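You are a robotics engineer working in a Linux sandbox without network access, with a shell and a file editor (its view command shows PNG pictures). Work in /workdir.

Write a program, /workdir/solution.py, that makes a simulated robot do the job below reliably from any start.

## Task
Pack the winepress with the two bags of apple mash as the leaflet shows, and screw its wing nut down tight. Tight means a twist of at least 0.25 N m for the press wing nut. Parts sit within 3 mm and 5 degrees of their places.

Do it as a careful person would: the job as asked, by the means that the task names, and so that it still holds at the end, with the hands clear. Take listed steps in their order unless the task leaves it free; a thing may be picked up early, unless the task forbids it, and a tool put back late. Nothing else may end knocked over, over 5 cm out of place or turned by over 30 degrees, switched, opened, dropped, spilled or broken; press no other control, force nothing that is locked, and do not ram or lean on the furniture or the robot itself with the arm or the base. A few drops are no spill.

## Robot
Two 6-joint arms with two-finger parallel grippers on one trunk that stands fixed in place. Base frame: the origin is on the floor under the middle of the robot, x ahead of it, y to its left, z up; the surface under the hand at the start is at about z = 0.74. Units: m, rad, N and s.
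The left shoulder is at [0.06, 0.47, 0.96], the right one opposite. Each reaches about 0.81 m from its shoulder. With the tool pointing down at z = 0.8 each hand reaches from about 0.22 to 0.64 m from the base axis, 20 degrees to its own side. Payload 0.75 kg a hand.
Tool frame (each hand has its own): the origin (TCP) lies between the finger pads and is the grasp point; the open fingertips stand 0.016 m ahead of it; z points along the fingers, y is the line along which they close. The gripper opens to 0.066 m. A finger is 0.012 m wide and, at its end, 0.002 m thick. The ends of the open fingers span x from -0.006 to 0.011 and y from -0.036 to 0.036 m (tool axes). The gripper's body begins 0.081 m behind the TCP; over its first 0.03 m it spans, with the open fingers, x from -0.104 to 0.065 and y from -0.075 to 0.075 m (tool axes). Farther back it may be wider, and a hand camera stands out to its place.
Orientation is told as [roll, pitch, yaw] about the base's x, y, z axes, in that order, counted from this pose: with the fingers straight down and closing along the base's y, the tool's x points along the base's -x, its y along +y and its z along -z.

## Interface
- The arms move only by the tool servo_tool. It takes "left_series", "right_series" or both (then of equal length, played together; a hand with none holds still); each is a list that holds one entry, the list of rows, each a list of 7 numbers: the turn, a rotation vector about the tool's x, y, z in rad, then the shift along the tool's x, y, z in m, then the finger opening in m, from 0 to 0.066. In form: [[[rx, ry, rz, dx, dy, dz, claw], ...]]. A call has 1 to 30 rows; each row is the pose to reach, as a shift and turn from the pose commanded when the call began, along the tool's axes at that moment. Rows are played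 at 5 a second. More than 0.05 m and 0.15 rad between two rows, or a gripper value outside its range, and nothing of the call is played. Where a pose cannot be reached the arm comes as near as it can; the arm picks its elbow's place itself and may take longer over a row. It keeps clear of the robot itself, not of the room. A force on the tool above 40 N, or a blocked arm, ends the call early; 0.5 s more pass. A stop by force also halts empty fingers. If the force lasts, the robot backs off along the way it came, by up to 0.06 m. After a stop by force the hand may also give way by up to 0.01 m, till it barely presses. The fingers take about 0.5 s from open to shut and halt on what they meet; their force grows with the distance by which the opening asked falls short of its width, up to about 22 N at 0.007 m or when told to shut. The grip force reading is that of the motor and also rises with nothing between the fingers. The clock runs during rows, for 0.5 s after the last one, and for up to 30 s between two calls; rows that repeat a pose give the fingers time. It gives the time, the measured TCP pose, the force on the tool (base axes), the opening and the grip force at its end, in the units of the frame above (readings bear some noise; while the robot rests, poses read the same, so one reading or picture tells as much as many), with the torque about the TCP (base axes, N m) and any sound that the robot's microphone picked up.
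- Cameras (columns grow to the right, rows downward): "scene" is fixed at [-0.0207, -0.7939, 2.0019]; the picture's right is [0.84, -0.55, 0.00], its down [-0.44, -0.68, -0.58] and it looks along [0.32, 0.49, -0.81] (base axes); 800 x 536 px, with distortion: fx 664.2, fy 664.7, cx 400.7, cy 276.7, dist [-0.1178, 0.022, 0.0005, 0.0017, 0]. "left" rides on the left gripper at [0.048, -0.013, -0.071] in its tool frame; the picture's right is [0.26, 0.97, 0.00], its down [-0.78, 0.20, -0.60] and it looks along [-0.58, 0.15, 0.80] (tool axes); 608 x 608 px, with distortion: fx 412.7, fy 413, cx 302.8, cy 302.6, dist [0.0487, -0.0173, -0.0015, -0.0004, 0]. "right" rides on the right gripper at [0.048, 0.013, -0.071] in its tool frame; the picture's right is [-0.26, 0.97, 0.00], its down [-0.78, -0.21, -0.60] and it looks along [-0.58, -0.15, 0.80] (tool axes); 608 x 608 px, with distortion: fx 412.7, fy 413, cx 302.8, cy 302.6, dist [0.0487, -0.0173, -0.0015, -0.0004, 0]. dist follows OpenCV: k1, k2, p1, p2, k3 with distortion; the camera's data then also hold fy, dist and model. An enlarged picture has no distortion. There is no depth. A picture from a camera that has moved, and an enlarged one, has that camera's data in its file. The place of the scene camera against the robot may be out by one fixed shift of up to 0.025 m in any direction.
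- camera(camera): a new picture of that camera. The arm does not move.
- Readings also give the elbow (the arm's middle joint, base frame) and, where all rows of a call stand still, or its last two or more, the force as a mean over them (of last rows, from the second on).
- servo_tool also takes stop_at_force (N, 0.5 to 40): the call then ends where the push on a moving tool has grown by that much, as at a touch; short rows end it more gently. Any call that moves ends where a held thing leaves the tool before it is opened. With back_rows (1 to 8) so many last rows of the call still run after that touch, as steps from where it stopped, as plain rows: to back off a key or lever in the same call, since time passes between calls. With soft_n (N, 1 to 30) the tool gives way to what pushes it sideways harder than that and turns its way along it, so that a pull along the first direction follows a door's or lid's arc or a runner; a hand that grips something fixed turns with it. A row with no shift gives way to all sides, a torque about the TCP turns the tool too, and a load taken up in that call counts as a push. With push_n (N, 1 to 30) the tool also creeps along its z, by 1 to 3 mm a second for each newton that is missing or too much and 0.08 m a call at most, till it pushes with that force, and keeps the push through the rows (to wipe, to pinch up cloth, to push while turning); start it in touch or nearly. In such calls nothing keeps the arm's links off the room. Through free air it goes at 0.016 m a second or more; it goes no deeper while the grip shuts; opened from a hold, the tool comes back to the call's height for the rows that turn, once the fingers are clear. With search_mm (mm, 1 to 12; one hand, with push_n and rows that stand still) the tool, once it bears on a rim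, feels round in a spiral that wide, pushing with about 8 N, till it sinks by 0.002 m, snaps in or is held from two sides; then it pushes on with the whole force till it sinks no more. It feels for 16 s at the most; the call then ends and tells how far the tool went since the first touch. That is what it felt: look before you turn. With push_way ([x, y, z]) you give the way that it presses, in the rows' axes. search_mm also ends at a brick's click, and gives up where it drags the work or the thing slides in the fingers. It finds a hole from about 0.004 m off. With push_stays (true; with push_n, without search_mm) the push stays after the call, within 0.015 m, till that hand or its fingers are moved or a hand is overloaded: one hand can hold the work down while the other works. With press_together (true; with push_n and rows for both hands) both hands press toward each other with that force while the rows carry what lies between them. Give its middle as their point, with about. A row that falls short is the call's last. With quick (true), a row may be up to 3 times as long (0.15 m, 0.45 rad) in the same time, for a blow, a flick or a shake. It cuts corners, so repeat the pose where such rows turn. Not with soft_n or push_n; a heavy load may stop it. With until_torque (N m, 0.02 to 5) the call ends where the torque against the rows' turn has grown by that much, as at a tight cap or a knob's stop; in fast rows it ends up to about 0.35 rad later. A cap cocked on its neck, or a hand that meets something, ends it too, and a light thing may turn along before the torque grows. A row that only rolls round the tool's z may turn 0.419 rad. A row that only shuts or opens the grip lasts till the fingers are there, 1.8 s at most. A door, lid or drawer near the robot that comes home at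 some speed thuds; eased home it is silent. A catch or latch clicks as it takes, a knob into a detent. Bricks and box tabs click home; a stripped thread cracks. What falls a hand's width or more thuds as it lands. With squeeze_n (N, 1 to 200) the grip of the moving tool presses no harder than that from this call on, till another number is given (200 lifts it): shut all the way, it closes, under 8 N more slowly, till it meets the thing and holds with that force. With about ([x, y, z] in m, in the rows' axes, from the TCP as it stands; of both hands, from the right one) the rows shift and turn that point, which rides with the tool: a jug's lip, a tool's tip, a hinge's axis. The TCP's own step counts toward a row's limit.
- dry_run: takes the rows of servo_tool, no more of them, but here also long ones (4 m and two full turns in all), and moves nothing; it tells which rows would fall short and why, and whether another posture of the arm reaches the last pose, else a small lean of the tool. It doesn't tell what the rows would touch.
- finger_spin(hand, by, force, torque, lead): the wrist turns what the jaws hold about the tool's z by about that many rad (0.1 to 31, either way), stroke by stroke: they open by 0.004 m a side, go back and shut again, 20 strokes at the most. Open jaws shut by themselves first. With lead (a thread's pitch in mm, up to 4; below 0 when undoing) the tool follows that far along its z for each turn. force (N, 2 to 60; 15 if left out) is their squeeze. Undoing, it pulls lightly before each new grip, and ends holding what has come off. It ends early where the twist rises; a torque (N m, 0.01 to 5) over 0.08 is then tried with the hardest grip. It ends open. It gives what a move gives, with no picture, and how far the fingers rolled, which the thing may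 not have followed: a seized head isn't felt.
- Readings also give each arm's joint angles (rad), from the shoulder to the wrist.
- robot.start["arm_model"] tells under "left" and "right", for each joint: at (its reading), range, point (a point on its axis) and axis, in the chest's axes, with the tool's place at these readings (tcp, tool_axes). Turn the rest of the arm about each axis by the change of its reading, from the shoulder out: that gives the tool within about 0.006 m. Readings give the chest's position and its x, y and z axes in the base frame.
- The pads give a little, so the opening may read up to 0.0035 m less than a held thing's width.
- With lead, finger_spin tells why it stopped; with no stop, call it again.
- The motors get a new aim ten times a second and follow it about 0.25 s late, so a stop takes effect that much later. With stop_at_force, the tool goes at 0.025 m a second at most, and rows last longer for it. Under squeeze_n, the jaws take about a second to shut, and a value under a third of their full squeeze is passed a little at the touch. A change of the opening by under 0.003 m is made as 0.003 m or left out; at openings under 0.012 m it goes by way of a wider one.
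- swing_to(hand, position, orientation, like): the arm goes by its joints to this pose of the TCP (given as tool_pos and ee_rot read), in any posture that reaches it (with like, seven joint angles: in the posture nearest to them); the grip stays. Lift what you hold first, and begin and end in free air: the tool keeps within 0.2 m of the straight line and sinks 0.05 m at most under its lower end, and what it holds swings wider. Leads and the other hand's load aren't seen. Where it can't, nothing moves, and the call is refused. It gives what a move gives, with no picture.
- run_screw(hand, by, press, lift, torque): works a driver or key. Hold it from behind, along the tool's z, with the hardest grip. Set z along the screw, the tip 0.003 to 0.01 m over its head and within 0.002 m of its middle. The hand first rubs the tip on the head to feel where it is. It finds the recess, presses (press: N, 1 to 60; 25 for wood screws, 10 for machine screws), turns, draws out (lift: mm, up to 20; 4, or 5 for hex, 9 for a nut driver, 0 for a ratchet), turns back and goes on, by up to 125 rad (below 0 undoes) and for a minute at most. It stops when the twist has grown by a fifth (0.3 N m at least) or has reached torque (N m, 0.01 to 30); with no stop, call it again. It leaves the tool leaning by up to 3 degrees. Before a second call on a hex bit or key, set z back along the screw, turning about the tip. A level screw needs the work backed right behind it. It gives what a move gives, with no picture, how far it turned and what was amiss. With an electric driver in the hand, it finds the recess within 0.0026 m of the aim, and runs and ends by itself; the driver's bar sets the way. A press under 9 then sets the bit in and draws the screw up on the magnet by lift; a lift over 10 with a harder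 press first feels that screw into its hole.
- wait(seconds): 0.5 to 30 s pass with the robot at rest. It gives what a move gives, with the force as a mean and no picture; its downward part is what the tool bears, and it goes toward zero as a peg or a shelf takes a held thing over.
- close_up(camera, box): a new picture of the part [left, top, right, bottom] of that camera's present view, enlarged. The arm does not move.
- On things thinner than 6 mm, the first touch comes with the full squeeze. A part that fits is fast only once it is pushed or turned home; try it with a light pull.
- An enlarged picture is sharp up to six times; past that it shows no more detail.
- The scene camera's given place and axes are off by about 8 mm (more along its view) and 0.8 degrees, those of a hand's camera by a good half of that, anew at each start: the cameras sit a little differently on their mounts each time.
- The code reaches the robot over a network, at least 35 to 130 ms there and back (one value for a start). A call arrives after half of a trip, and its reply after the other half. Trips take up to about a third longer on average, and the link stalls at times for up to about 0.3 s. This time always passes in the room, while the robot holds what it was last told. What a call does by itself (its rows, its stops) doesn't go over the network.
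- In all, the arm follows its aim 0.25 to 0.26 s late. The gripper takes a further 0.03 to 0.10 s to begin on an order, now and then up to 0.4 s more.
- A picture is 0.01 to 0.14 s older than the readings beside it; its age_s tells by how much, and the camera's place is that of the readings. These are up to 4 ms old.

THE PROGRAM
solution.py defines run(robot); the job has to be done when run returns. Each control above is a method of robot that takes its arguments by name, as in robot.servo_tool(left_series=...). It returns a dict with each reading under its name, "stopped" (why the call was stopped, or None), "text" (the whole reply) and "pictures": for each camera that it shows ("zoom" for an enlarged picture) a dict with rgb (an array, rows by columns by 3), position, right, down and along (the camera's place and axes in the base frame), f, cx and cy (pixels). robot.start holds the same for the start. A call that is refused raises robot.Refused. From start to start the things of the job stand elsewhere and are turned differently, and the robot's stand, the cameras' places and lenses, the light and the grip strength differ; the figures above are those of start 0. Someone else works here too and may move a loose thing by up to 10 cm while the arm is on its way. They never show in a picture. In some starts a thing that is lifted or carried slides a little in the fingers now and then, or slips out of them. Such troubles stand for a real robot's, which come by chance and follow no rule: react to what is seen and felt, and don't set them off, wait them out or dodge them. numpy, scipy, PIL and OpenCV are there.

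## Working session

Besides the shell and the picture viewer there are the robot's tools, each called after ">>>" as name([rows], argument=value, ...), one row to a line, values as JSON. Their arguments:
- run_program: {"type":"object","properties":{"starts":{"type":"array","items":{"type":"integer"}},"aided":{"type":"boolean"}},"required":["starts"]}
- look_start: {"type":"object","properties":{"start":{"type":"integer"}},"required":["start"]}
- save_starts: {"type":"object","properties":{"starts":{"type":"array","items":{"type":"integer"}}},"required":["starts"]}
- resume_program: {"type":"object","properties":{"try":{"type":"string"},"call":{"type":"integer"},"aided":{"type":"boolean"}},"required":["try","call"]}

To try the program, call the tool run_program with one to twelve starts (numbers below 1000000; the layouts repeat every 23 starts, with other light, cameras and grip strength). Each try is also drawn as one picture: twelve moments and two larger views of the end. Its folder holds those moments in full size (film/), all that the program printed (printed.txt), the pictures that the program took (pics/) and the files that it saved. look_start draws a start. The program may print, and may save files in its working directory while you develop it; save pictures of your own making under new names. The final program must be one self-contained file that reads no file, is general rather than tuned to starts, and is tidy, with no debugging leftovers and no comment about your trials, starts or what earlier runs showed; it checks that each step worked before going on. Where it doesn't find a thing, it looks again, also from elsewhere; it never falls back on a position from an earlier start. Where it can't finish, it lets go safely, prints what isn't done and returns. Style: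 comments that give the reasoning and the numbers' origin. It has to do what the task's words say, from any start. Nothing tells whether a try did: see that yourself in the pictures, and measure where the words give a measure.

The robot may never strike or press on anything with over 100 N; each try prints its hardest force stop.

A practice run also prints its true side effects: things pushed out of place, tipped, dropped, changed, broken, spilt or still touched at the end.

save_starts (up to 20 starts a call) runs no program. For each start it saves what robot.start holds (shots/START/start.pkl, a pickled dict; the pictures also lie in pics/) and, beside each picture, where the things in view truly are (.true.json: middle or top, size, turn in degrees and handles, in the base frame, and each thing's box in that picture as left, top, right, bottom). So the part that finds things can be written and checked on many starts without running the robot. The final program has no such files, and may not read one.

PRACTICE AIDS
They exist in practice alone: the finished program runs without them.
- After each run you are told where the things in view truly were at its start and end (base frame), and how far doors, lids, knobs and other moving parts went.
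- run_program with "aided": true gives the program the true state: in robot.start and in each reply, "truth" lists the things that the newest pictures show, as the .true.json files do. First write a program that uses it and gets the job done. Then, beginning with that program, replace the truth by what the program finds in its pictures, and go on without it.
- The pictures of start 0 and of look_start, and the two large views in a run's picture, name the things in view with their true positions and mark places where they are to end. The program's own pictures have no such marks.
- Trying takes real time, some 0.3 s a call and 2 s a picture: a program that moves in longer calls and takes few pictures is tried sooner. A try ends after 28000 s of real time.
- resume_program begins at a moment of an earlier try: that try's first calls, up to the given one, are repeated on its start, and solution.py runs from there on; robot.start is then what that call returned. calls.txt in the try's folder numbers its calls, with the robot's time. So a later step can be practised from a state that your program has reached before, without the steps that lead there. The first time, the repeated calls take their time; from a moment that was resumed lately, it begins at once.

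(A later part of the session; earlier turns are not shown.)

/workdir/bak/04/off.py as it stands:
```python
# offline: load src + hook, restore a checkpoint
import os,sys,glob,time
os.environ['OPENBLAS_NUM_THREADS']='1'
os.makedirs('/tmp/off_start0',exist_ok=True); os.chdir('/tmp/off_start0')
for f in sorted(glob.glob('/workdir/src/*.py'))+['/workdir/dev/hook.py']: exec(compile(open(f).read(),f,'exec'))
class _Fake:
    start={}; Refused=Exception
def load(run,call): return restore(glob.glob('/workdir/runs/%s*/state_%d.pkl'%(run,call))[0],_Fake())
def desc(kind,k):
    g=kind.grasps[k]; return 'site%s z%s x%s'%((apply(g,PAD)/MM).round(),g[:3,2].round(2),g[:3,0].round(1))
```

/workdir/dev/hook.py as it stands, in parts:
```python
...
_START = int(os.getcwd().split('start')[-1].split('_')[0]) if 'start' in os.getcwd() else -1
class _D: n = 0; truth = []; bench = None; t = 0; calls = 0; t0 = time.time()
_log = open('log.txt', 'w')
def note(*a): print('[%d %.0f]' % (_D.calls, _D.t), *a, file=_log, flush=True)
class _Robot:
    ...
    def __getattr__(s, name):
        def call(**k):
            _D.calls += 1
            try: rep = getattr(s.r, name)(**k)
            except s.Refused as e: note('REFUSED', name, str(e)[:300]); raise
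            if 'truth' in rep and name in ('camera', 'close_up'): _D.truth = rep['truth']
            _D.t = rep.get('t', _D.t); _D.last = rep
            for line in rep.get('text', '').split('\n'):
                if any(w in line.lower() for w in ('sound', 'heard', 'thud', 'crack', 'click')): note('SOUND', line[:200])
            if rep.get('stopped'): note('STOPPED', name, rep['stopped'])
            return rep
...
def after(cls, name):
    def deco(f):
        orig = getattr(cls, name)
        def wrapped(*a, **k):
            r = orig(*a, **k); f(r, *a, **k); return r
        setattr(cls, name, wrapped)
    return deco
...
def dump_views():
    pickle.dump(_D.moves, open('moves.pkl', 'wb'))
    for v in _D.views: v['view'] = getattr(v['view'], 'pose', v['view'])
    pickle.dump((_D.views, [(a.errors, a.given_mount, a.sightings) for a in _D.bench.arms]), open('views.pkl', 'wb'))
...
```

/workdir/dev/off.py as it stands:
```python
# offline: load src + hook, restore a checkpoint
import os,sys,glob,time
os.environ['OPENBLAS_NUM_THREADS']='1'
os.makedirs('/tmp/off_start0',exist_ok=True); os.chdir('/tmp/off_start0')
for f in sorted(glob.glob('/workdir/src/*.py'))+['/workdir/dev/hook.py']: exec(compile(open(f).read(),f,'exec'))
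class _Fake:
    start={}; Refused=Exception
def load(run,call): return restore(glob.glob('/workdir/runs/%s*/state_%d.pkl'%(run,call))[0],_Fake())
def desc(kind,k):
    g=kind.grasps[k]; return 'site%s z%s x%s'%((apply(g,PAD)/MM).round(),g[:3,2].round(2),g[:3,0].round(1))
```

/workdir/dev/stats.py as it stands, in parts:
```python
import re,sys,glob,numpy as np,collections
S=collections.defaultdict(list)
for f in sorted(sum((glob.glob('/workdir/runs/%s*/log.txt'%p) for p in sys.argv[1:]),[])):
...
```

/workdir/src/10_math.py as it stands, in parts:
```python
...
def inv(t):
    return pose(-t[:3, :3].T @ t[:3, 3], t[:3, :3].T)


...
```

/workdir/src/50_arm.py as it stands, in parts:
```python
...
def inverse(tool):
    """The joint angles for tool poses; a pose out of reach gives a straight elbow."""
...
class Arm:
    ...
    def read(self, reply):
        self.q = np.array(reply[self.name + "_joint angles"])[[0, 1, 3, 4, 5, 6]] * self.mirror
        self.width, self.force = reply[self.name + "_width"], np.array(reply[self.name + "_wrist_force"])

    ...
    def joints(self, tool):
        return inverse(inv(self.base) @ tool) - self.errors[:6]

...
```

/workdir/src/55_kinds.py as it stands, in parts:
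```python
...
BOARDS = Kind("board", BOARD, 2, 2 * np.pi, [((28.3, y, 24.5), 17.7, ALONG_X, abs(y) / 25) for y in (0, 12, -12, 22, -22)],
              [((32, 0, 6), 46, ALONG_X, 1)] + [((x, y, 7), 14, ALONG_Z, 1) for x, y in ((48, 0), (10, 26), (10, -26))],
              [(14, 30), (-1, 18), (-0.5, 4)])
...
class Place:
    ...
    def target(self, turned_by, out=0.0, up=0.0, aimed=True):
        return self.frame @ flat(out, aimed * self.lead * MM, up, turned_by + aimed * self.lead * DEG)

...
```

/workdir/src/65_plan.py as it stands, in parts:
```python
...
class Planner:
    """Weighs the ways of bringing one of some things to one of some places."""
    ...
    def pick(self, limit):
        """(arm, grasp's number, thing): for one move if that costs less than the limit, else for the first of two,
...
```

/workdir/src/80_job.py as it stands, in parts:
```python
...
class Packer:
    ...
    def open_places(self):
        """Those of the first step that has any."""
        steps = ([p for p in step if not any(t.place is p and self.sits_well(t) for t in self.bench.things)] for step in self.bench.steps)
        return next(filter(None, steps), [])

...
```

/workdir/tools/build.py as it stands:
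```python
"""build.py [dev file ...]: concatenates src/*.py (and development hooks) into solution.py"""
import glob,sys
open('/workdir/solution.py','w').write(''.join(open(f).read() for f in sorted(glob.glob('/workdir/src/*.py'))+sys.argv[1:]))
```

```bash
cd /workdir; cat > /tmp/h.py <<'E'
exec(open('/workdir/dev/off.py').read())
M=pickle.load(open('/workdir/runs/026_start109/moves.pkl','rb'))
for m in M:
    if m[-1]>1498: print(m[-1],m[0][0],'from',m[1],'goal',m[2],'sent',m[3],'got',m[4],'F',m[8])
P=load('026_start107',693); b=P.bench
places=P.open_places(); things=[t for t in b.things if t.kind is BOARDS and not t.place]
pl=Planner(b,things,places)
_ch=cheapest
def cheapest(o,s,tries=150):
    r=_ch(o,s,tries); print(r[0]); return r
arm,k,t=pl.pick(12); print(arm.name,desc(BOARDS,k), arm.joints(places[0].target(0)@BOARDS.grasps[k]))
E
python3 /tmp/h.py; sed -n 1500,1550p runs/026_start109/calls.txt | tr '\n' ';'
```

```text
1499 r from [ 0.66  0.35  1.43  0.03  0.91 -0.09] goal [ 0.75  0.35  1.44  0.05  0.92 -0.02] sent [0.76 0.32 1.44 0.03 0.92 0.  ] got [ 0.67  0.35  1.43  0.04  0.9  -0.09] F [17.2 -0.1  0.1]
1500 r from [ 0.67  0.35  1.43  0.04  0.9  -0.09] goal [ 0.65  0.39  1.36  0.    0.95 -0.06] sent [ 0.65  0.38  1.35 -0.02  0.95 -0.05] got [ 0.64  0.39  1.35  0.02  0.95 -0.14] F [-2.7 -1.7 -1.4]
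1501 r from [ 0.64  0.39  1.35  0.02  0.95 -0.14] goal [ 0.64  0.3   1.35  0.    1.05 -0.06] sent [ 0.65  0.27  1.34 -0.02  1.05 -0.04] got [ 0.63  0.32  1.33  0.02  1.06 -0.13] F [ 1.7  0.9 -1. ]
1502 r from [ 0.63  0.32  1.33  0.02  1.06 -0.13] goal [ 0.62  0.34  1.22  0.01  1.14 -0.09] sent [ 0.63  0.32  1.22 -0.    1.13 -0.06] got [ 0.63  0.34  1.22  0.02  1.14 -0.14] F [-3.4 -2.8 -1.6]
1504 r from [ 0.63  0.34  1.22  0.02  1.14 -0.14] goal [ 0.8   0.43  1.11 -0.07  1.16  0.11] sent [ 0.81  0.41  1.11 -0.09  1.16  0.14] got [ 0.81  0.41  1.14 -0.06  1.15  0.06] F [-2.8 -2.2 -1.2]
1507 r from [ 0.81  0.41  1.14 -0.06  1.15  0.06] goal [0.74 0.38 1.19 0.03 1.16 2.16] sent [0.74 0.34 1.19 0.02 1.16 2.17] got [0.73 0.38 1.19 0.04 1.17 2.09] F [1.7 1.7 1.1]
1509 r from [0.73 0.38 1.19 0.04 1.17 2.09] goal [0.53 0.26 1.46 0.55 0.96 1.59] sent [0.54 0.23 1.46 0.53 0.95 1.6 ] got [0.53 0.28 1.43 0.55 0.99 1.53] F [ 2.8  1.9 -0.9]
1510 r from [0.53 0.28 1.43 0.55 0.99 1.53] goal [0.17 0.44 1.62 1.19 1.24 0.76] sent [0.18 0.43 1.63 1.17 1.23 0.77] got [0.18 0.48 1.54 1.13 1.29 0.78] F [ 1.  -0.1  1.1]
1512 r from [0.18 0.48 1.54 1.13 1.29 0.78] goal [0.29 0.17 1.87 1.33 0.89 0.73] sent [0.3  0.13 1.89 1.32 0.87 0.74] got [0.27 0.2  1.83 1.28 0.95 0.74] F [ 3.7  1.5 -0.9]
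1519 r from [ 0.13 -0.28  2.48  1.45  0.79  0.37] goal [-0.05 -0.41  2.5   1.29  0.97  0.47] sent [-0.03 -0.45  2.51  1.3   0.95  0.48] got [-0.08 -0.35  2.45  1.27  1.03  0.43] F [ 0.4  0.2 -1.4]
1530 r from [0.58 0.28 1.39 0.3  0.98 2.33] goal [0.54 0.2  1.37 0.3  1.08 2.33] sent [0.55 0.16 1.37 0.3  1.08 2.33] got [0.54 0.21 1.36 0.33 1.1  2.26] F [-0.5  0.1 -2.1]
1539 l from [-1.7  -0.41  1.99 -0.    1.57  0.02] goal [-0.84  0.68  0.82 -0.23  1.03 -2.23] sent [-0.83  0.66  0.81 -0.23  1.03 -2.24] got [-0.84  0.69  0.81 -0.23  1.04 -2.23] F [-3.   4.3 -1.5]
1541 l from [-0.84  0.69  0.81 -0.23  1.04 -2.23] goal [-0.63  0.54  1.43 -1.19  0.65 -2.16] sent [-0.63  0.51  1.44 -1.19  0.63 -2.16] got [-0.63  0.55  1.43 -1.19  0.64 -2.16] F [ 2.9 -2.4 -0.5]
1544 l from [-0.63  0.55  1.43 -1.19  0.64 -2.16] goal [-1.32  0.8   1.03  1.28  1.16  1.42] sent [-1.33  0.78  1.02  1.28  1.16  1.42] got [-1.33  0.8   1.03  1.28  1.16  1.41] F [0.1 1.9 0.7]
1548 l from [-1.33  0.8   1.02  1.28  1.16  1.41] goal [-1.41  0.72  1.11  1.27  1.23  1.38] sent [-1.41  0.67  1.12  1.27  1.24  1.38] got [-1.41  0.72  1.11  1.26  1.23  1.39] F [ 0.9 -4.3 -0.6]
1549 l from [-1.41  0.72  1.11  1.26  1.23  1.39] goal [-1.7  -0.4   1.97  0.    1.57  0.  ] sent [-1.7  -0.42  1.98 -0.    1.58 -0.01] got [-1.7  -0.41  1.98  0.01  1.57 -0.  ] F [-0.3 -1.5  1.4]
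11.774873360080239
left site[28.  0. 24.] z[-0.   -0.87 -0.5 ] x[-0.   0.5 -0.9] [-0.74  0.97  0.86 -1.11  0.8   1.4 ]
1500 2126.3 s servo_tool;1501 2128.1 s servo_tool;1502 2129.3 s servo_tool;1503 2129.3 s camera;1504 2131.2 s servo_tool;1505 2131.2 s camera;1506 2131.7 s camera;1507 2136.7 s servo_tool;1508 2136.7 s camera;1509 2138.7 s servo_tool;1510 2140.9 s servo_tool;1511 2140.9 s camera;1512 2142.8 s servo_tool;1513 2144.7 s servo_tool;1514 2145.9 s servo_tool;1515 2147.9 s servo_tool;1516 2149.0 s servo_tool;1517 2151.0 s servo_tool;1518 2152.1 s servo_tool;1519 2154.1 s servo_tool;1520 2160.5 s servo_tool;1521 2160.5 s camera;1522 2160.6 s close_up;1523 2160.7 s close_up;1524 2160.7 s close_up;1525 2160.8 s close_up;1526 2161.1 s camera;1527 2167.8 s servo_tool;1528 2169.2 s servo_tool;1529 2170.4 s servo_tool;1530 2172.3 s servo_tool;1531 2178.9 s servo_tool;1532 2180.1 s servo_tool;1533 2180.1 s camera;1534 2180.2 s close_up;1535 2180.2 s close_up;1536 2180.3 s close_up;1537 2180.3 s close_up;1538 2180.6 s camera;1539 2187.4 s servo_tool;1540 2187.4 s camera;1541 2190.4 s servo_tool;1542 2190.5 s camera;1543 2197.3 s servo_tool;1544 2202.4 s servo_tool;1545 2202.5 s camera;1546 2208.0 s camera;1547 2209.3 s servo_tool;1548 2211.2 s servo_tool;1549 2215.8 s servo_tool;1550 2215.9 s camera;
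```

```bash
cd /workdir; cat > /tmp/h.py <<'E'
exec(open('/workdir/dev/off.py').read())
np.set_printoptions(precision=3)
for r in ['026_start109','026_start107','026_start110']:
    M=pickle.load(open('/workdir/runs/%s/moves.pkl'%r,'rb')); print(r)
    M=[m for m in M if m[0]=='right']
    for i in range(0,len(M),25):
        d=np.array([m[3]-m[4] for m in M[i:i+25]]); print(M[i][-1],np.median(d,0))
    if '109' in r:
        for m in M:
            if 1470<m[-1]<1503: print(m[-1],m[3]-m[4],m[8])
E
python3 /tmp/h.py | head -75
```

```text
026_start109
4 [ 0.    -0.013 -0.009 -0.002  0.002  0.002]
85 [ 0.001 -0.018 -0.005  0.003 -0.003  0.002]
123 [ 0.002 -0.044 -0.008  0.001  0.003  0.005]
160 [-0.    -0.036 -0.01   0.002  0.001  0.   ]
229 [-0.001 -0.016 -0.011  0.007 -0.002  0.   ]
271 [-0.001 -0.034 -0.008  0.002  0.001  0.001]
313 [-0.001 -0.013 -0.014 -0.     0.002  0.004]
366 [ 0.001 -0.041 -0.007  0.001  0.002  0.006]
405 [ 0.002 -0.009 -0.002  0.     0.001  0.005]
527 [ 0.001 -0.008 -0.009 -0.001  0.003  0.003]
572 [ 0.    -0.009 -0.008  0.     0.004  0.002]
619 [-0.001 -0.011 -0.011  0.002  0.003 -0.001]
690 [ 0.    -0.034 -0.007  0.001  0.001  0.004]
733 [-0.002 -0.021 -0.013  0.001  0.006  0.003]
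802 [-0.002 -0.01  -0.012  0.001  0.001  0.005]
837 [-0.002 -0.036 -0.011 -0.001  0.003  0.005]
877 [ 0.001 -0.012 -0.01   0.001  0.005  0.007]
918 [ 0.001 -0.015 -0.006  0.     0.003  0.003]
981 [ 0.001 -0.011 -0.007  0.001  0.001  0.001]
1035 [ 0.001 -0.025 -0.006  0.     0.    -0.001]
1083 [-0.002 -0.01  -0.01   0.003  0.002 -0.002]
1123 [-0.001 -0.009 -0.007  0.002  0.002 -0.001]
1171 [ 0.001 -0.036 -0.008  0.003  0.003  0.002]
1218 [ 0.001 -0.028 -0.006  0.001 -0.001  0.001]
1260 [ 0.002 -0.03  -0.01  -0.004 -0.004  0.009]
1302 [ 0.013 -0.023 -0.016 -0.034  0.004  0.084]
1327 [ 0.011 -0.023  0.006 -0.032 -0.004  0.08 ]
1352 [ 0.012 -0.023 -0.014 -0.033  0.002  0.084]
1377 [ 0.011 -0.021 -0.019 -0.032  0.003  0.081]
1402 [ 0.02  -0.012 -0.018 -0.035 -0.001  0.09 ]
1427 [ 0.012 -0.04   0.014 -0.033 -0.01   0.082]
1452 [ 0.018 -0.003 -0.021 -0.036  0.002  0.09 ]
1477 [ 0.018 -0.038  0.014 -0.03  -0.006  0.087]
1502 [ 0.012 -0.05   0.017 -0.025 -0.035  0.07 ]
1471 [ 0.009  0.002 -0.03  -0.037  0.006  0.086] [-3.1 -3.4 -1. ]
1472 [ 0.001  0.003 -0.033 -0.033  0.013  0.08 ] [-4.  -2.9  0. ]
1473 [ 0.    -0.    -0.027 -0.035  0.008  0.079] [-3.4 -3.7 -0.3]
1474 [ 0.003  0.002 -0.031 -0.026  0.011  0.071] [-3.5 -3.8 -1.2]
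1475 [ 0.005  0.001 -0.025 -0.031  0.007  0.071] [-3.4 -3.8  0.4]
1476 [ 0.011 -0.029 -0.015 -0.029  0.005  0.077] [ 2.5  3.1 -0.4]
1477 [ 0.011 -0.03  -0.022 -0.032  0.005  0.078] [ 0.3  0.2 -1.7]
1478 [ 0.004 -0.019  0.003 -0.029 -0.002  0.073] [-3.2 -4.  -1.5]
1479 [ 0.005 -0.018  0.005 -0.024 -0.016  0.074] [-4.1 -3.   0. ]
1480 [ 0.004 -0.047  0.019 -0.03  -0.013  0.074] [ 3.3  2.7 -0.2]
1481 [ 0.011 -0.047  0.018 -0.028 -0.011  0.081] [4.8 2.9 0.5]
1482 [ 0.012 -0.05   0.023 -0.037 -0.014  0.081] [5.1 3.8 0.3]
1483 [ 0.013 -0.046  0.02  -0.037 -0.011  0.082] [5.1 4.  0.5]
1484 [ 0.013 -0.044  0.018 -0.037 -0.008  0.082] [4.7 2.9 1.8]
1485 [ 0.014 -0.043  0.016 -0.037 -0.01   0.083] [4.5 4.9 0.9]
1486 [ 0.011 -0.043  0.015 -0.032 -0.006  0.082] [ 5.1  3.4 -0.1]
1487 [ 0.018 -0.044  0.019 -0.028 -0.01   0.086] [ 4.9  1.2 -0.3]
1488 [ 0.018 -0.041  0.016 -0.035 -0.008  0.089] [4.5 4.3 1. ]
1489 [ 0.019 -0.039  0.013 -0.033 -0.006  0.087] [6.6 3.4 0.7]
1490 [ 0.021 -0.038  0.015 -0.031 -0.003  0.085] [5.9 3.7 1.3]
1491 [ 0.03  -0.039  0.018 -0.026 -0.005  0.09 ] [7.1 2.4 0.9]
1492 [ 0.034 -0.038  0.02  -0.036 -0.008  0.095] [8.7 3.3 2.5]
1493 [ 0.043 -0.034  0.014 -0.022 -0.002  0.09 ] [9.6 3.1 2.1]
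1494 [ 0.053 -0.03   0.009 -0.025  0.002  0.094] [9.7 1.5 1.9]
1495 [ 0.057 -0.03   0.006 -0.025  0.011  0.09 ] [11.5  2.2  2. ]
1496 [ 0.065 -0.015  0.007 -0.018  0.012  0.088] [11.6  1.8  4.2]
1497 [ 0.075 -0.03   0.01  -0.016  0.004  0.093] [12.8  0.4 -0.1]
1498 [ 0.086 -0.032  0.013 -0.01  -0.001  0.091] [14.7  0.4  0.2]
1499 [ 0.093 -0.029  0.007 -0.007  0.011  0.091] [17.2 -0.1  0.1]
1500 [ 0.009 -0.016  0.005 -0.037 -0.009  0.088] [-2.7 -1.7 -1.4]
1501 [ 0.012 -0.046  0.005 -0.037 -0.009  0.089] [ 1.7  0.9 -1. ]
1502 [ 0.006 -0.018  0.002 -0.026 -0.006  0.075] [-3.4 -2.8 -1.6]
026_start107
4 [ 0.    -0.017 -0.009  0.002 -0.002  0.002]
76 [ 0.001 -0.013 -0.006  0.006 -0.     0.002]
114 [ 0.001 -0.032  0.002  0.004 -0.001  0.002]
161 [ 0.    -0.041 -0.002  0.007  0.    -0.002]
198 [ 0.002 -0.011 -0.001  0.006 -0.004 -0.001]
235 [-0.001 -0.031 -0.002  0.007 -0.003 -0.003]
368 [-0.    -0.011 -0.005  0.002  0.001 -0.   ]
```

```bash
cd /workdir; cat > /tmp/h.py <<'E'
exec(open('/workdir/dev/off.py').read())
np.set_printoptions(precision=3)
M=pickle.load(open('/workdir/runs/026_start109/moves.pkl','rb'))
for m in M:
    if 1270<m[-1]<1300 and m[0]=='right': print(m[-1],m[2],m[3]-m[4],m[8])
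E
python3 /tmp/h.py; grep -E "^\[12[789][0-9] " runs/026_start109/log.txt | cut -c1-200
```

```text
1271 [ 0.762  0.428  1.263 -0.187  0.97  -2.773] [ 0.    -0.044  0.007 -0.005 -0.014  0.004] [ 3.   2.8 -2.7]
1272 [ 0.762  0.428  1.263 -0.187  0.97  -2.773] [-0.    -0.044  0.002  0.    -0.009  0.001] [ 3.7  2.7 -3.5]
1273 [ 0.762  0.428  1.263 -0.187  0.97  -2.773] [-0.001 -0.044 -0.013 -0.003 -0.004  0.003] [ 2.8  2.2 -4.6]
1274 [ 0.762  0.428  1.263 -0.187  0.97  -2.773] [-0.001 -0.041 -0.012  0.001 -0.003 -0.005] [ 1.   1.7 -4.2]
1277 [ 0.763  0.429  1.271 -0.189  0.962 -2.768] [-0.001 -0.017  0.005  0.002 -0.012  0.004] [-0.6 -0.2 -2.1]
1278 [ 0.763  0.433  1.291 -0.192  0.939 -2.764] [-0.001 -0.013  0.006 -0.002 -0.011  0.004] [-3.6 -2.8  7.4]
1279 [ 0.763  0.434  1.294 -0.192  0.935 -2.763] [-0.001 -0.041  0.004 -0.001 -0.009  0.003] [ 3.1  3.1 -1.8]
1282 [ 0.811  0.477  1.232 -0.336  1.025 -2.407] [ 0.001 -0.006 -0.01  -0.003 -0.003  0.018] [-4.6 -4.7  1.9]
1283 [ 0.85   0.547  1.116 -0.431  1.174 -2.116] [ 0.001 -0.003 -0.017 -0.004  0.004  0.022] [-4.9 -3.6  1.5]
1284 [ 0.875  0.648  0.943 -0.484  1.36  -1.877] [ 0.004  0.017 -0.053 -0.01   0.043  0.06 ] [-3.  -3.4  0.5]
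1286 [ 0.901  0.626  0.893 -0.483  1.435 -1.886] [ 0.007 -0.007 -0.067 -0.01   0.052  0.046] [ 0.8 -0.1 -1.6]
1289 [ 0.935  0.615  0.795 -0.486  1.549 -1.905] [ 0.015  0.001 -0.081 -0.014  0.056  0.05 ] [ 1.2 -0.6 -2.8]
1294 [ 0.803  0.434  1.072 -0.065  1.201  0.106] [ 0.012 -0.03  -0.007 -0.036 -0.004  0.085] [3.5 3.7 0.8]
1296 [ 0.622  0.341  1.187  0.012  1.175 -0.085] [ 0.014 -0.05   0.022 -0.036 -0.014  0.079] [3.1 2.6 0.4]
1298 [ 0.665  0.268  1.366 -0.006  1.068 -0.039] [ 0.021 -0.044  0.014 -0.037 -0.011  0.093] [3.4 2.4 0.4]
1299 [ 0.666  0.358  1.385 -0.006  0.96  -0.039] [ 0.016 -0.011  0.007 -0.036 -0.009  0.088] [0.1 0.4 1.5]
[1276 1770]   load f593 True 0.90 slid <0.2 -0.1 -0.6 | -0.4 0.0 3.9> err (0.0 0.8 0.1 | 0.0 t0.5) f592 436 0.92 fix [ 0.2 -0.2 -0.6] 0.08 w 30.5 F [ 1.   1.7 -4.2]
[1276 1770]  guided <0.2 -1.5 2.1 | -0.5 -0.2 0.0> true <0.1 -2.2 2.0 | 0.0>
[1281 1774]   load f595 True 0.90 slid <0.2 -0.0 -0.8 | -0.6 0.2 4.3> err (0.1 0.4 0.2 | 0.4 t0.1) f594 481 0.91 fix [ 0.  -0.4 -0.2] 0.08 w 30.5 F [ 3.1  3.1 -1.8]
[1281 1774]  pressed <0.1 0.4 0.2 | -0.1 0.0 0.4> true <0.0 -0.0 -0.0 | 0.0>
[1291 1787] PUT f599 wing nut True 728 0.91 <-0.2 0.5 -0.1 | -0.0 -0.0 4.1> TRUE <0.0 -0.0 -0.0 | 4.0> real 1121
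[1291 1787] checkpoint 1291
[1297 1799] NUT f611 right lean 24 405 0.89 z 217.4 yaw 19 [(0.957, 19.0, 0)]
```

```bash
cd /workdir; ls runs/026_start109/state_* | sed 's/.*state_//' | sort -n | tr '\n' ' '; python3 - <<'E'
import sys,re,glob; sys.path.insert(0,'/workdir/tools'); from ed import *
sub('dev/hook.py',"            if rep.get('stopped'): note(","""            odd = [l for l in rep.get('text', '').split('\\n') if l.strip() and not l.startswith(('t:', 'left', 'right', 'chest'))] if name in ('servo_tool', 'swing_to') else []
            key = re.sub(r'[-\\d.]+', '#', ' | '.join(odd))
            if odd and _D.texts.setdefault(key, 0) < 3: _D.texts[key] += 1; note('TEXT', name, ' | '.join(odd)[:500])
            if rep.get('stopped'): note(""")
sub('dev/hook.py',"class _D: n = 0;","import re\nclass _D: texts = {}; n = 0;")
E
grep -n "PICK wing" runs/026_start109/log.txt
```

```text
62.pkl 171.pkl 196.pkl 273.pkl 326.pkl 335.pkl 417.pkl 495.pkl 504.pkl 574.pkl 631.pkl 645.pkl 669.pkl 738.pkl 766.pkl 879.pkl 923.pkl 934.pkl 965.pkl 1014.pkl 1053.pkl 1063.pkl 1132.pkl 1156.pkl 1215.pkl 1227.pkl 1291.pkl 1505.pkl 1525.pkl 1537.pkl 1545.pkl 1546.pkl 412:[1228 1699] PICK wing nut right [ 0.51 -0.23  0.76] site [ 0.  0. 22.] lean 29 
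```

```bash
cd /workdir; echo /workdir/runs/026_start109/state_1227.pkl > dev/resume.txt; cat > /tmp/stop_hook.py <<'E'
@after(Packer, 'leave')
def _(r, p, *a): raise SystemExit
E
cat dev/hook.py /tmp/stop_hook.py > /tmp/hook2.py; python3 tools/build.py /tmp/hook2.py
```

```text
(no output)
```

>>> resume_program(try="026_start109", call=1227, aided=true)

```text
start 109: the program ran to its end; ended at 1779 s after 62 calls; force stops 0; side effects: none; picture: runs/027_start109/film.png
truly, at the start (base frame, m): apple mash bag middle [0.341, 0.254, 0.774], turned 141.0 degrees; basket half middle [0.585, 0.056, 0.785], turned 48.0 degrees; locking pin middle [0.391, -0.302, 0.768], turned -103.0 degrees; press board middle [0.668, 0.24, 0.755], turned 101.0 degrees; press block middle [0.359, -0.458, 0.751], turned -15.0 degrees; press block middle [0.684, -0.214, 0.751], turned 114.0 degrees; apple mash bag middle [0.36, -0.022, 0.774], turned -173.0 degrees; basket half middle [0.665, -0.416, 0.785], turned 168.0 degrees; locking pin middle [0.38, -0.352, 0.768], turned -103.0 degrees; press board middle [0.549, 0.213, 0.755], turned 45.0 degrees; press block middle [0.365, -0.174, 0.751], turned -90.0 degrees; press block middle [0.504, -0.422, 0.751], turned 3.0 degrees; press wing nut middle [0.538, -0.228, 0.757], turned 156.0 degrees; pin holder middle [0.385, -0.327, 0.755], turned -103.0 degrees
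truly, at the end (base frame, m): basket half middle [0.465, -0.1, 0.841], turned 90.0 degrees; locking pin middle [0.5, -0.024, 0.884], turned 90.0 degrees; press board middle [0.528, -0.099, 0.887], turned -90.0 degrees; press block middle [0.501, -0.071, 0.913], turned -179.0 degrees; press block middle [0.528, -0.098, 0.935], turned 91.0 degrees; basket half middle [0.536, -0.099, 0.841], turned -90.0 degrees; locking pin middle [0.502, -0.175, 0.884], turned 91.0 degrees; press board middle [0.472, -0.1, 0.887], turned 90.0 degrees; press block middle [0.471, -0.101, 0.935], turned -88.0 degrees; press block middle [0.501, -0.126, 0.913], turned -180.0 degrees; press wing nut middle [0.5, -0.1, 0.974], turned 16.0 degrees; pin holder middle [0.384, -0.327, 0.755], turned -103.0 degrees; leaflet middle [0.853, -0.074, 0.873], turned -82.0 degrees
```

```bash
cd /workdir; grep -E "TEXT|TROUBLE|PUT" runs/027_start109/log.txt | cut -c1-700; tail -12 runs/027_start109/calls.txt
```

```text
[1289 1779] PUT f18 wing nut True 727 0.91 <-0.2 0.2 -0.1 | -0.0 -0.1 0.6> TRUE <0.0 -0.0 -0.0 | 1.0> real 621
1278 1766.3 s camera
1279 1766.3 s camera
1280 1768.9 s servo_tool
1281 1771.3 s servo_tool
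1282 1773.7 s servo_tool
1283 1775.0 s servo_tool
1284 1776.8 s servo_tool
1285 1776.8 s camera
1286 1776.9 s camera
1287 1779.0 s servo_tool
1288 1779.1 s camera
1289 1779.2 s camera
```

```bash
cd /workdir; python3 - <<'E'
import sys,re,glob; sys.path.insert(0,'/workdir/tools'); from ed import *
sub('dev/hook.py',"not l.startswith(('t:', 'left', 'right', 'chest'))]","l.split(':')[0] not in rep]")
E
cat > /tmp/stop_hook.py <<'E'
@after(Packer, 'leave')
def _(r, p, *a): dump_views(); raise SystemExit
@after(Arm, 'play')
def _(r, a, tools, **k):
    if _D.calls > 1276: note('PLAY', len(tools), inverse(inv(a.shoulder) @ a.sent), inverse(inv(a.shoulder) @ a.sent) - a.q, {k: v for k, v in _D.last.items() if not k.startswith(('left', 'chest', 'text', 'truth', 'pictures', 'right_'))})
E
cat dev/hook.py /tmp/stop_hook.py > /tmp/hook2.py; python3 tools/build.py /tmp/hook2.py
```

```text
(no output)
```

>>> resume_program(try="026_start109", call=1227, aided=true)

```text
start 109: the program ran to its end; ended at 1759 s after 54 calls; force stops 0; side effects: none; picture: runs/028_start109/film.png
truly, at the start (base frame, m): apple mash bag middle [0.341, 0.254, 0.774], turned 141.0 degrees; basket half middle [0.585, 0.056, 0.785], turned 48.0 degrees; locking pin middle [0.391, -0.302, 0.768], turned -103.0 degrees; press board middle [0.668, 0.24, 0.755], turned 101.0 degrees; press block middle [0.359, -0.458, 0.751], turned -15.0 degrees; press block middle [0.684, -0.214, 0.751], turned 114.0 degrees; apple mash bag middle [0.36, -0.022, 0.774], turned -173.0 degrees; basket half middle [0.665, -0.416, 0.785], turned 168.0 degrees; locking pin middle [0.38, -0.352, 0.768], turned -103.0 degrees; press board middle [0.549, 0.213, 0.755], turned 45.0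 degrees; press block middle [0.365, -0.174, 0.751], turned -90.0 degrees; press block middle [0.504, -0.422, 0.751], turned 3.0 degrees; press wing nut middle [0.538, -0.228, 0.757], turned 156.0 degrees; pin holder middle [0.385, -0.327, 0.755], turned -103.0 degrees
truly, at the end (base frame, m): apple mash bag middle [0.47, -0.1, 0.838], turned 90.0 degrees; basket half middle [0.465, -0.1, 0.841], turned 90.0 degrees; locking pin middle [0.5, -0.024, 0.884], turned 90.0 degrees; press board middle [0.528, -0.099, 0.887], turned -90.0 degrees; press block middle [0.501, -0.071, 0.913], turned -179.0 degrees; press block middle [0.528, -0.098, 0.935], turned 91.0 degrees; basket half middle [0.536, -0.099, 0.841], turned -90.0 degrees; locking pin middle [0.502, -0.175, 0.884], turned 91.0 degrees; press board middle [0.472, -0.1, 0.887], turned 90.0 degrees; press block middle [0.471, -0.101, 0.935], turned -88.0 degrees; press block middle [0.501, -0.126, 0.913], turned -180.0 degrees; press wing nut middle [0.5, -0.1, 0.974], turned 91.0 degrees; pin holder middle [0.384, -0.327, 0.755], turned -103.0 degrees; leaflet middle [0.853, -0.074, 0.873], turned -82.0 degrees
```

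```bash
cd /workdir; grep -E "TEXT|TROUBLE|PUT|PLAY" runs/028_start109/log.txt | cut -c1-500; cat > /tmp/h.py <<'E'
exec(open('/workdir/dev/off.py').read())
np.set_printoptions(precision=3)
# persistent discrepancies in all runs
for d in sorted(glob.glob('/workdir/runs/02[0-6]*/moves.pkl')):
    M=pickle.load(open(d,'rb'))
    for name in ('left','right'):
        A=[m for m in M if m[0]==name]
        dd=np.array([abs((m[3]-m[4])[[0,3,5]]).max() for m in A]) if A else []
        bad=[A[i][-1] for i in range(len(A)-4) if dd[i:i+5].min()>.022 and (i==0 or dd[i-1]<=.022)]
        if bad: print(d.split('/')[3],name,[(c,[ (m[6],m[2].round(2)) for m in A if m[-1]==c][0]) for c in bad][:4])
E
python3 /tmp/h.py
```

```text
[1279 1759] PLAY 7 [0.63 0.27 1.27 0.15 1.08 2.77] [-0.01 -0.03 -0.01  0.    0.   -0.  ] {'stopped': None, 't': 1759.3, "right joints allow a turn about the tool's z of": [0.175, -5.76]}
[1281 1759] PUT f18 wing nut True 817 0.93 <0.2 0.1 -0.0 | -0.0 0.0 0.9> TRUE <0.0 -0.0 -0.0 | 1.0> real 44
020_start14 right [(1053, (None, array([ 0.78,  0.39,  1.37,  0.06,  1.03, -0.08])))]
020_start9 right [(1167, (None, array([ 0.64,  0.41,  1.38,  0.03,  0.77, -0.  ])))]
021_start100 right [(429, ('basket half', array([0.57, 0.48, 1.48, 0.19, 1.12, 1.88]))), (1325, (None, array([ 0.59,  0.36,  1.41,  0.01,  1.09, -0.01])))]
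021_start102 left [(687, ('board', array([-0.73,  0.98,  0.76, -0.98,  0.88,  1.28])))]
021_start102 right [(1238, (None, array([ 0.72,  0.32,  1.45,  0.06,  1.1 , -0.03])))]
021_start104 right [(1273, (None, array([ 0.68,  0.39,  1.38,  0.01,  0.98, -0.01])))]
024_start102 right [(1667, (None, array([ 0.71,  0.32,  1.44,  0.07,  1.11, -0.04])))]
024_start104 right [(1343, (None, array([ 0.66,  0.41,  1.34,  0.02,  1.  , -0.03]))), (1408, (None, array([ 0.66,  0.39,  1.38, -0.  ,  0.97, -0.02]))), (1439, (None, array([ 0.67,  0.39,  1.37,  0.  ,  0.99, -0.02]))), (1478, (None, array([ 0.73,  0.38,  1.39, -0.06,  0.98,  0.08])))]
024_start105 right [(532, (None, array([ 0.93,  0.62,  1.88, -0.87,  0.63, -1.18]))), (1886, (None, array([ 0.69,  0.37,  1.4 ,  0.  ,  0.95, -0.03])))]
026_start106 right [(1346, (None, array([ 0.77,  0.4 ,  1.35,  0.06,  1.04, -0.1 ])))]
026_start109 right [(1283, ('wing nut', array([ 0.85,  0.55,  1.12, -0.43,  1.17, -2.12])))]
026_start111 right [(1362, (None, array([ 0.66,  0.39,  1.38,  0.07,  0.98, -0.04])))]
```

```bash
cd /workdir; cat > solution.py <<'E'
def run(robot):
    rows=[[0,0,0,-0.04*k,0,0,0.066] for k in range(1,16)]
    for r in (rows, [[0,0,0,0,0,0,.066]]*2, [[0,0,0,0.04,0,0,.066]]*2):
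        rep=robot.servo_tool(right_series=[r]); print(rep['stopped'],'||',[l for l in rep['text'].split('\n') if l.split(':')[0] not in rep], rep['right_tool_pos'])
E
```

```text
(no output)
```

>>> run_program(starts=[0], aided=true)

```text
start 0: the program ran to its end; ended at 4 s after 3 calls; force stops 0; side effects: none; picture: runs/029_start0/film.png
truly, at the start (base frame, m): apple mash bag middle [0.354, 0.063, 0.774], turned 133.0 degrees; basket half middle [0.536, 0.263, 0.785], turned 139.0 degrees; locking pin middle [0.407, -0.336, 0.768], turned -101.0 degrees; press board middle [0.366, 0.344, 0.755], turned -150.0 degrees; press block middle [0.33, -0.373, 0.751], turned -104.0 degrees; press block middle [0.508, -0.301, 0.751], turned -154.0 degrees; apple mash bag middle [0.468, 0.05, 0.774], turned 68.0 degrees; basket half middle [0.691, -0.431, 0.785], turned 94.0 degrees; locking pin middle [0.397, -0.387, 0.768], turned -101.0 degrees; press board middle [0.358, 0.204, 0.755], turned 5.0 degrees; press block middle [0.582, -0.215, 0.751], turned -136.0 degrees; press block middle [0.686, -0.282, 0.751], turned 172.0 degrees; press wing nut middle [0.341, -0.118, 0.757], turned -118.0 degrees; pin holder middle [0.402, -0.361, 0.755], turned -101.0 degrees
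truly, at the end (base frame, m): apple mash bag middle [0.354, 0.063, 0.774], turned 133.0 degrees; basket half middle [0.536, 0.263, 0.785], turned 139.0 degrees; locking pin middle [0.407, -0.336, 0.768], turned -101.0 degrees; press board middle [0.366, 0.344, 0.755], turned -150.0 degrees; press block middle [0.33, -0.373, 0.751], turned -104.0 degrees; press block middle [0.508, -0.301, 0.751], turned -154.0 degrees; apple mash bag middle [0.468, 0.05, 0.774], turned 68.0 degrees; basket half middle [0.691, -0.431, 0.785], turned 94.0 degrees; locking pin middle [0.397, -0.387, 0.768], turned -101.0 degrees; press board middle [0.358, 0.204, 0.755], turned 5.0 degrees; press block middle [0.582, -0.215, 0.751], turned -136.0 degrees; press block middle [0.686, -0.282, 0.751], turned 172.0 degrees; press wing nut middle [0.341, -0.118, 0.757], turned -118.0 degrees; pin holder middle [0.402, -0.361, 0.755], turned -101.0 degrees
None || [] [0.3758, -0.0513, 1.0594]
None || [] [0.3758, -0.0513, 1.0593]
None || [] [0.3356, -0.0498, 1.0477]
```

```bash
cd /workdir; cat > solution.py <<'E'
def run(robot):
    rows=[[0,0,0,-0.04*k,0,0,0.066] for k in range(1,16)]
    rep=robot.servo_tool(right_series=[rows]); print([l for l in rep['text'].split('\n') if not l.startswith(('left_','right_','chest'))], {k:v for k,v in rep.items() if not k.startswith(('left_','right_','chest','text','truth','pictures'))})
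E
```

```text
(no output)
```

>>> run_program(starts=[0], aided=true)

```text
start 0: the program ran to its end; ended at 1 s after 1 calls; force stops 0; side effects: none; picture: runs/030_start0/film.png
truly, at the start (base frame, m): apple mash bag middle [0.354, 0.063, 0.774], turned 133.0 degrees; basket half middle [0.536, 0.263, 0.785], turned 139.0 degrees; locking pin middle [0.407, -0.336, 0.768], turned -101.0 degrees; press board middle [0.366, 0.344, 0.755], turned -150.0 degrees; press block middle [0.33, -0.373, 0.751], turned -104.0 degrees; press block middle [0.508, -0.301, 0.751], turned -154.0 degrees; apple mash bag middle [0.468, 0.05, 0.774], turned 68.0 degrees; basket half middle [0.691, -0.431, 0.785], turned 94.0 degrees; locking pin middle [0.397, -0.387, 0.768], turned -101.0 degrees; press board middle [0.358, 0.204, 0.755], turned 5.0 degrees; press block middle [0.582, -0.215, 0.751], turned -136.0 degrees; press block middle [0.686, -0.282, 0.751], turned 172.0 degrees; press wing nut middle [0.341, -0.118, 0.757], turned -118.0 degrees; pin holder middle [0.402, -0.361, 0.755], turned -101.0 degrees
truly, at the end (base frame, m): apple mash bag middle [0.354, 0.063, 0.774], turned 133.0 degrees; basket half middle [0.536, 0.263, 0.785], turned 139.0 degrees; locking pin middle [0.407, -0.336, 0.768], turned -101.0 degrees; press board middle [0.366, 0.344, 0.755], turned -150.0 degrees; press block middle [0.33, -0.373, 0.751], turned -104.0 degrees; press block middle [0.508, -0.301, 0.751], turned -154.0 degrees; apple mash bag middle [0.468, 0.05, 0.774], turned 68.0 degrees; basket half middle [0.691, -0.431, 0.785], turned 94.0 degrees; locking pin middle [0.397, -0.387, 0.768], turned -101.0 degrees; press board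 middle [0.358, 0.204, 0.755], turned 5.0 degrees; press block middle [0.582, -0.215, 0.751], turned -136.0 degrees; press block middle [0.686, -0.282, 0.751], turned 172.0 degrees; press wing nut middle [0.341, -0.118, 0.757], turned -118.0 degrees; pin holder middle [0.402, -0.361, 0.755], turned -101.0 degrees
['t: 1.3', 'right hand out of reach, approached as far as the arm can: row 3 (row 3: the arm is stretched; short by 0.029 m and 0.0 rad)', "right joints allow a turn about the tool's z of: [2.094, -3.84]"] {'stopped': None, 't': 1.3, 'right hand out of reach, approached as far as the arm can': 'row 3 (row 3: the arm is stretched; short by 0.029 m and 0.0 rad)', "right joints allow a turn about the tool's z of": [2.094, -3.84]}
```

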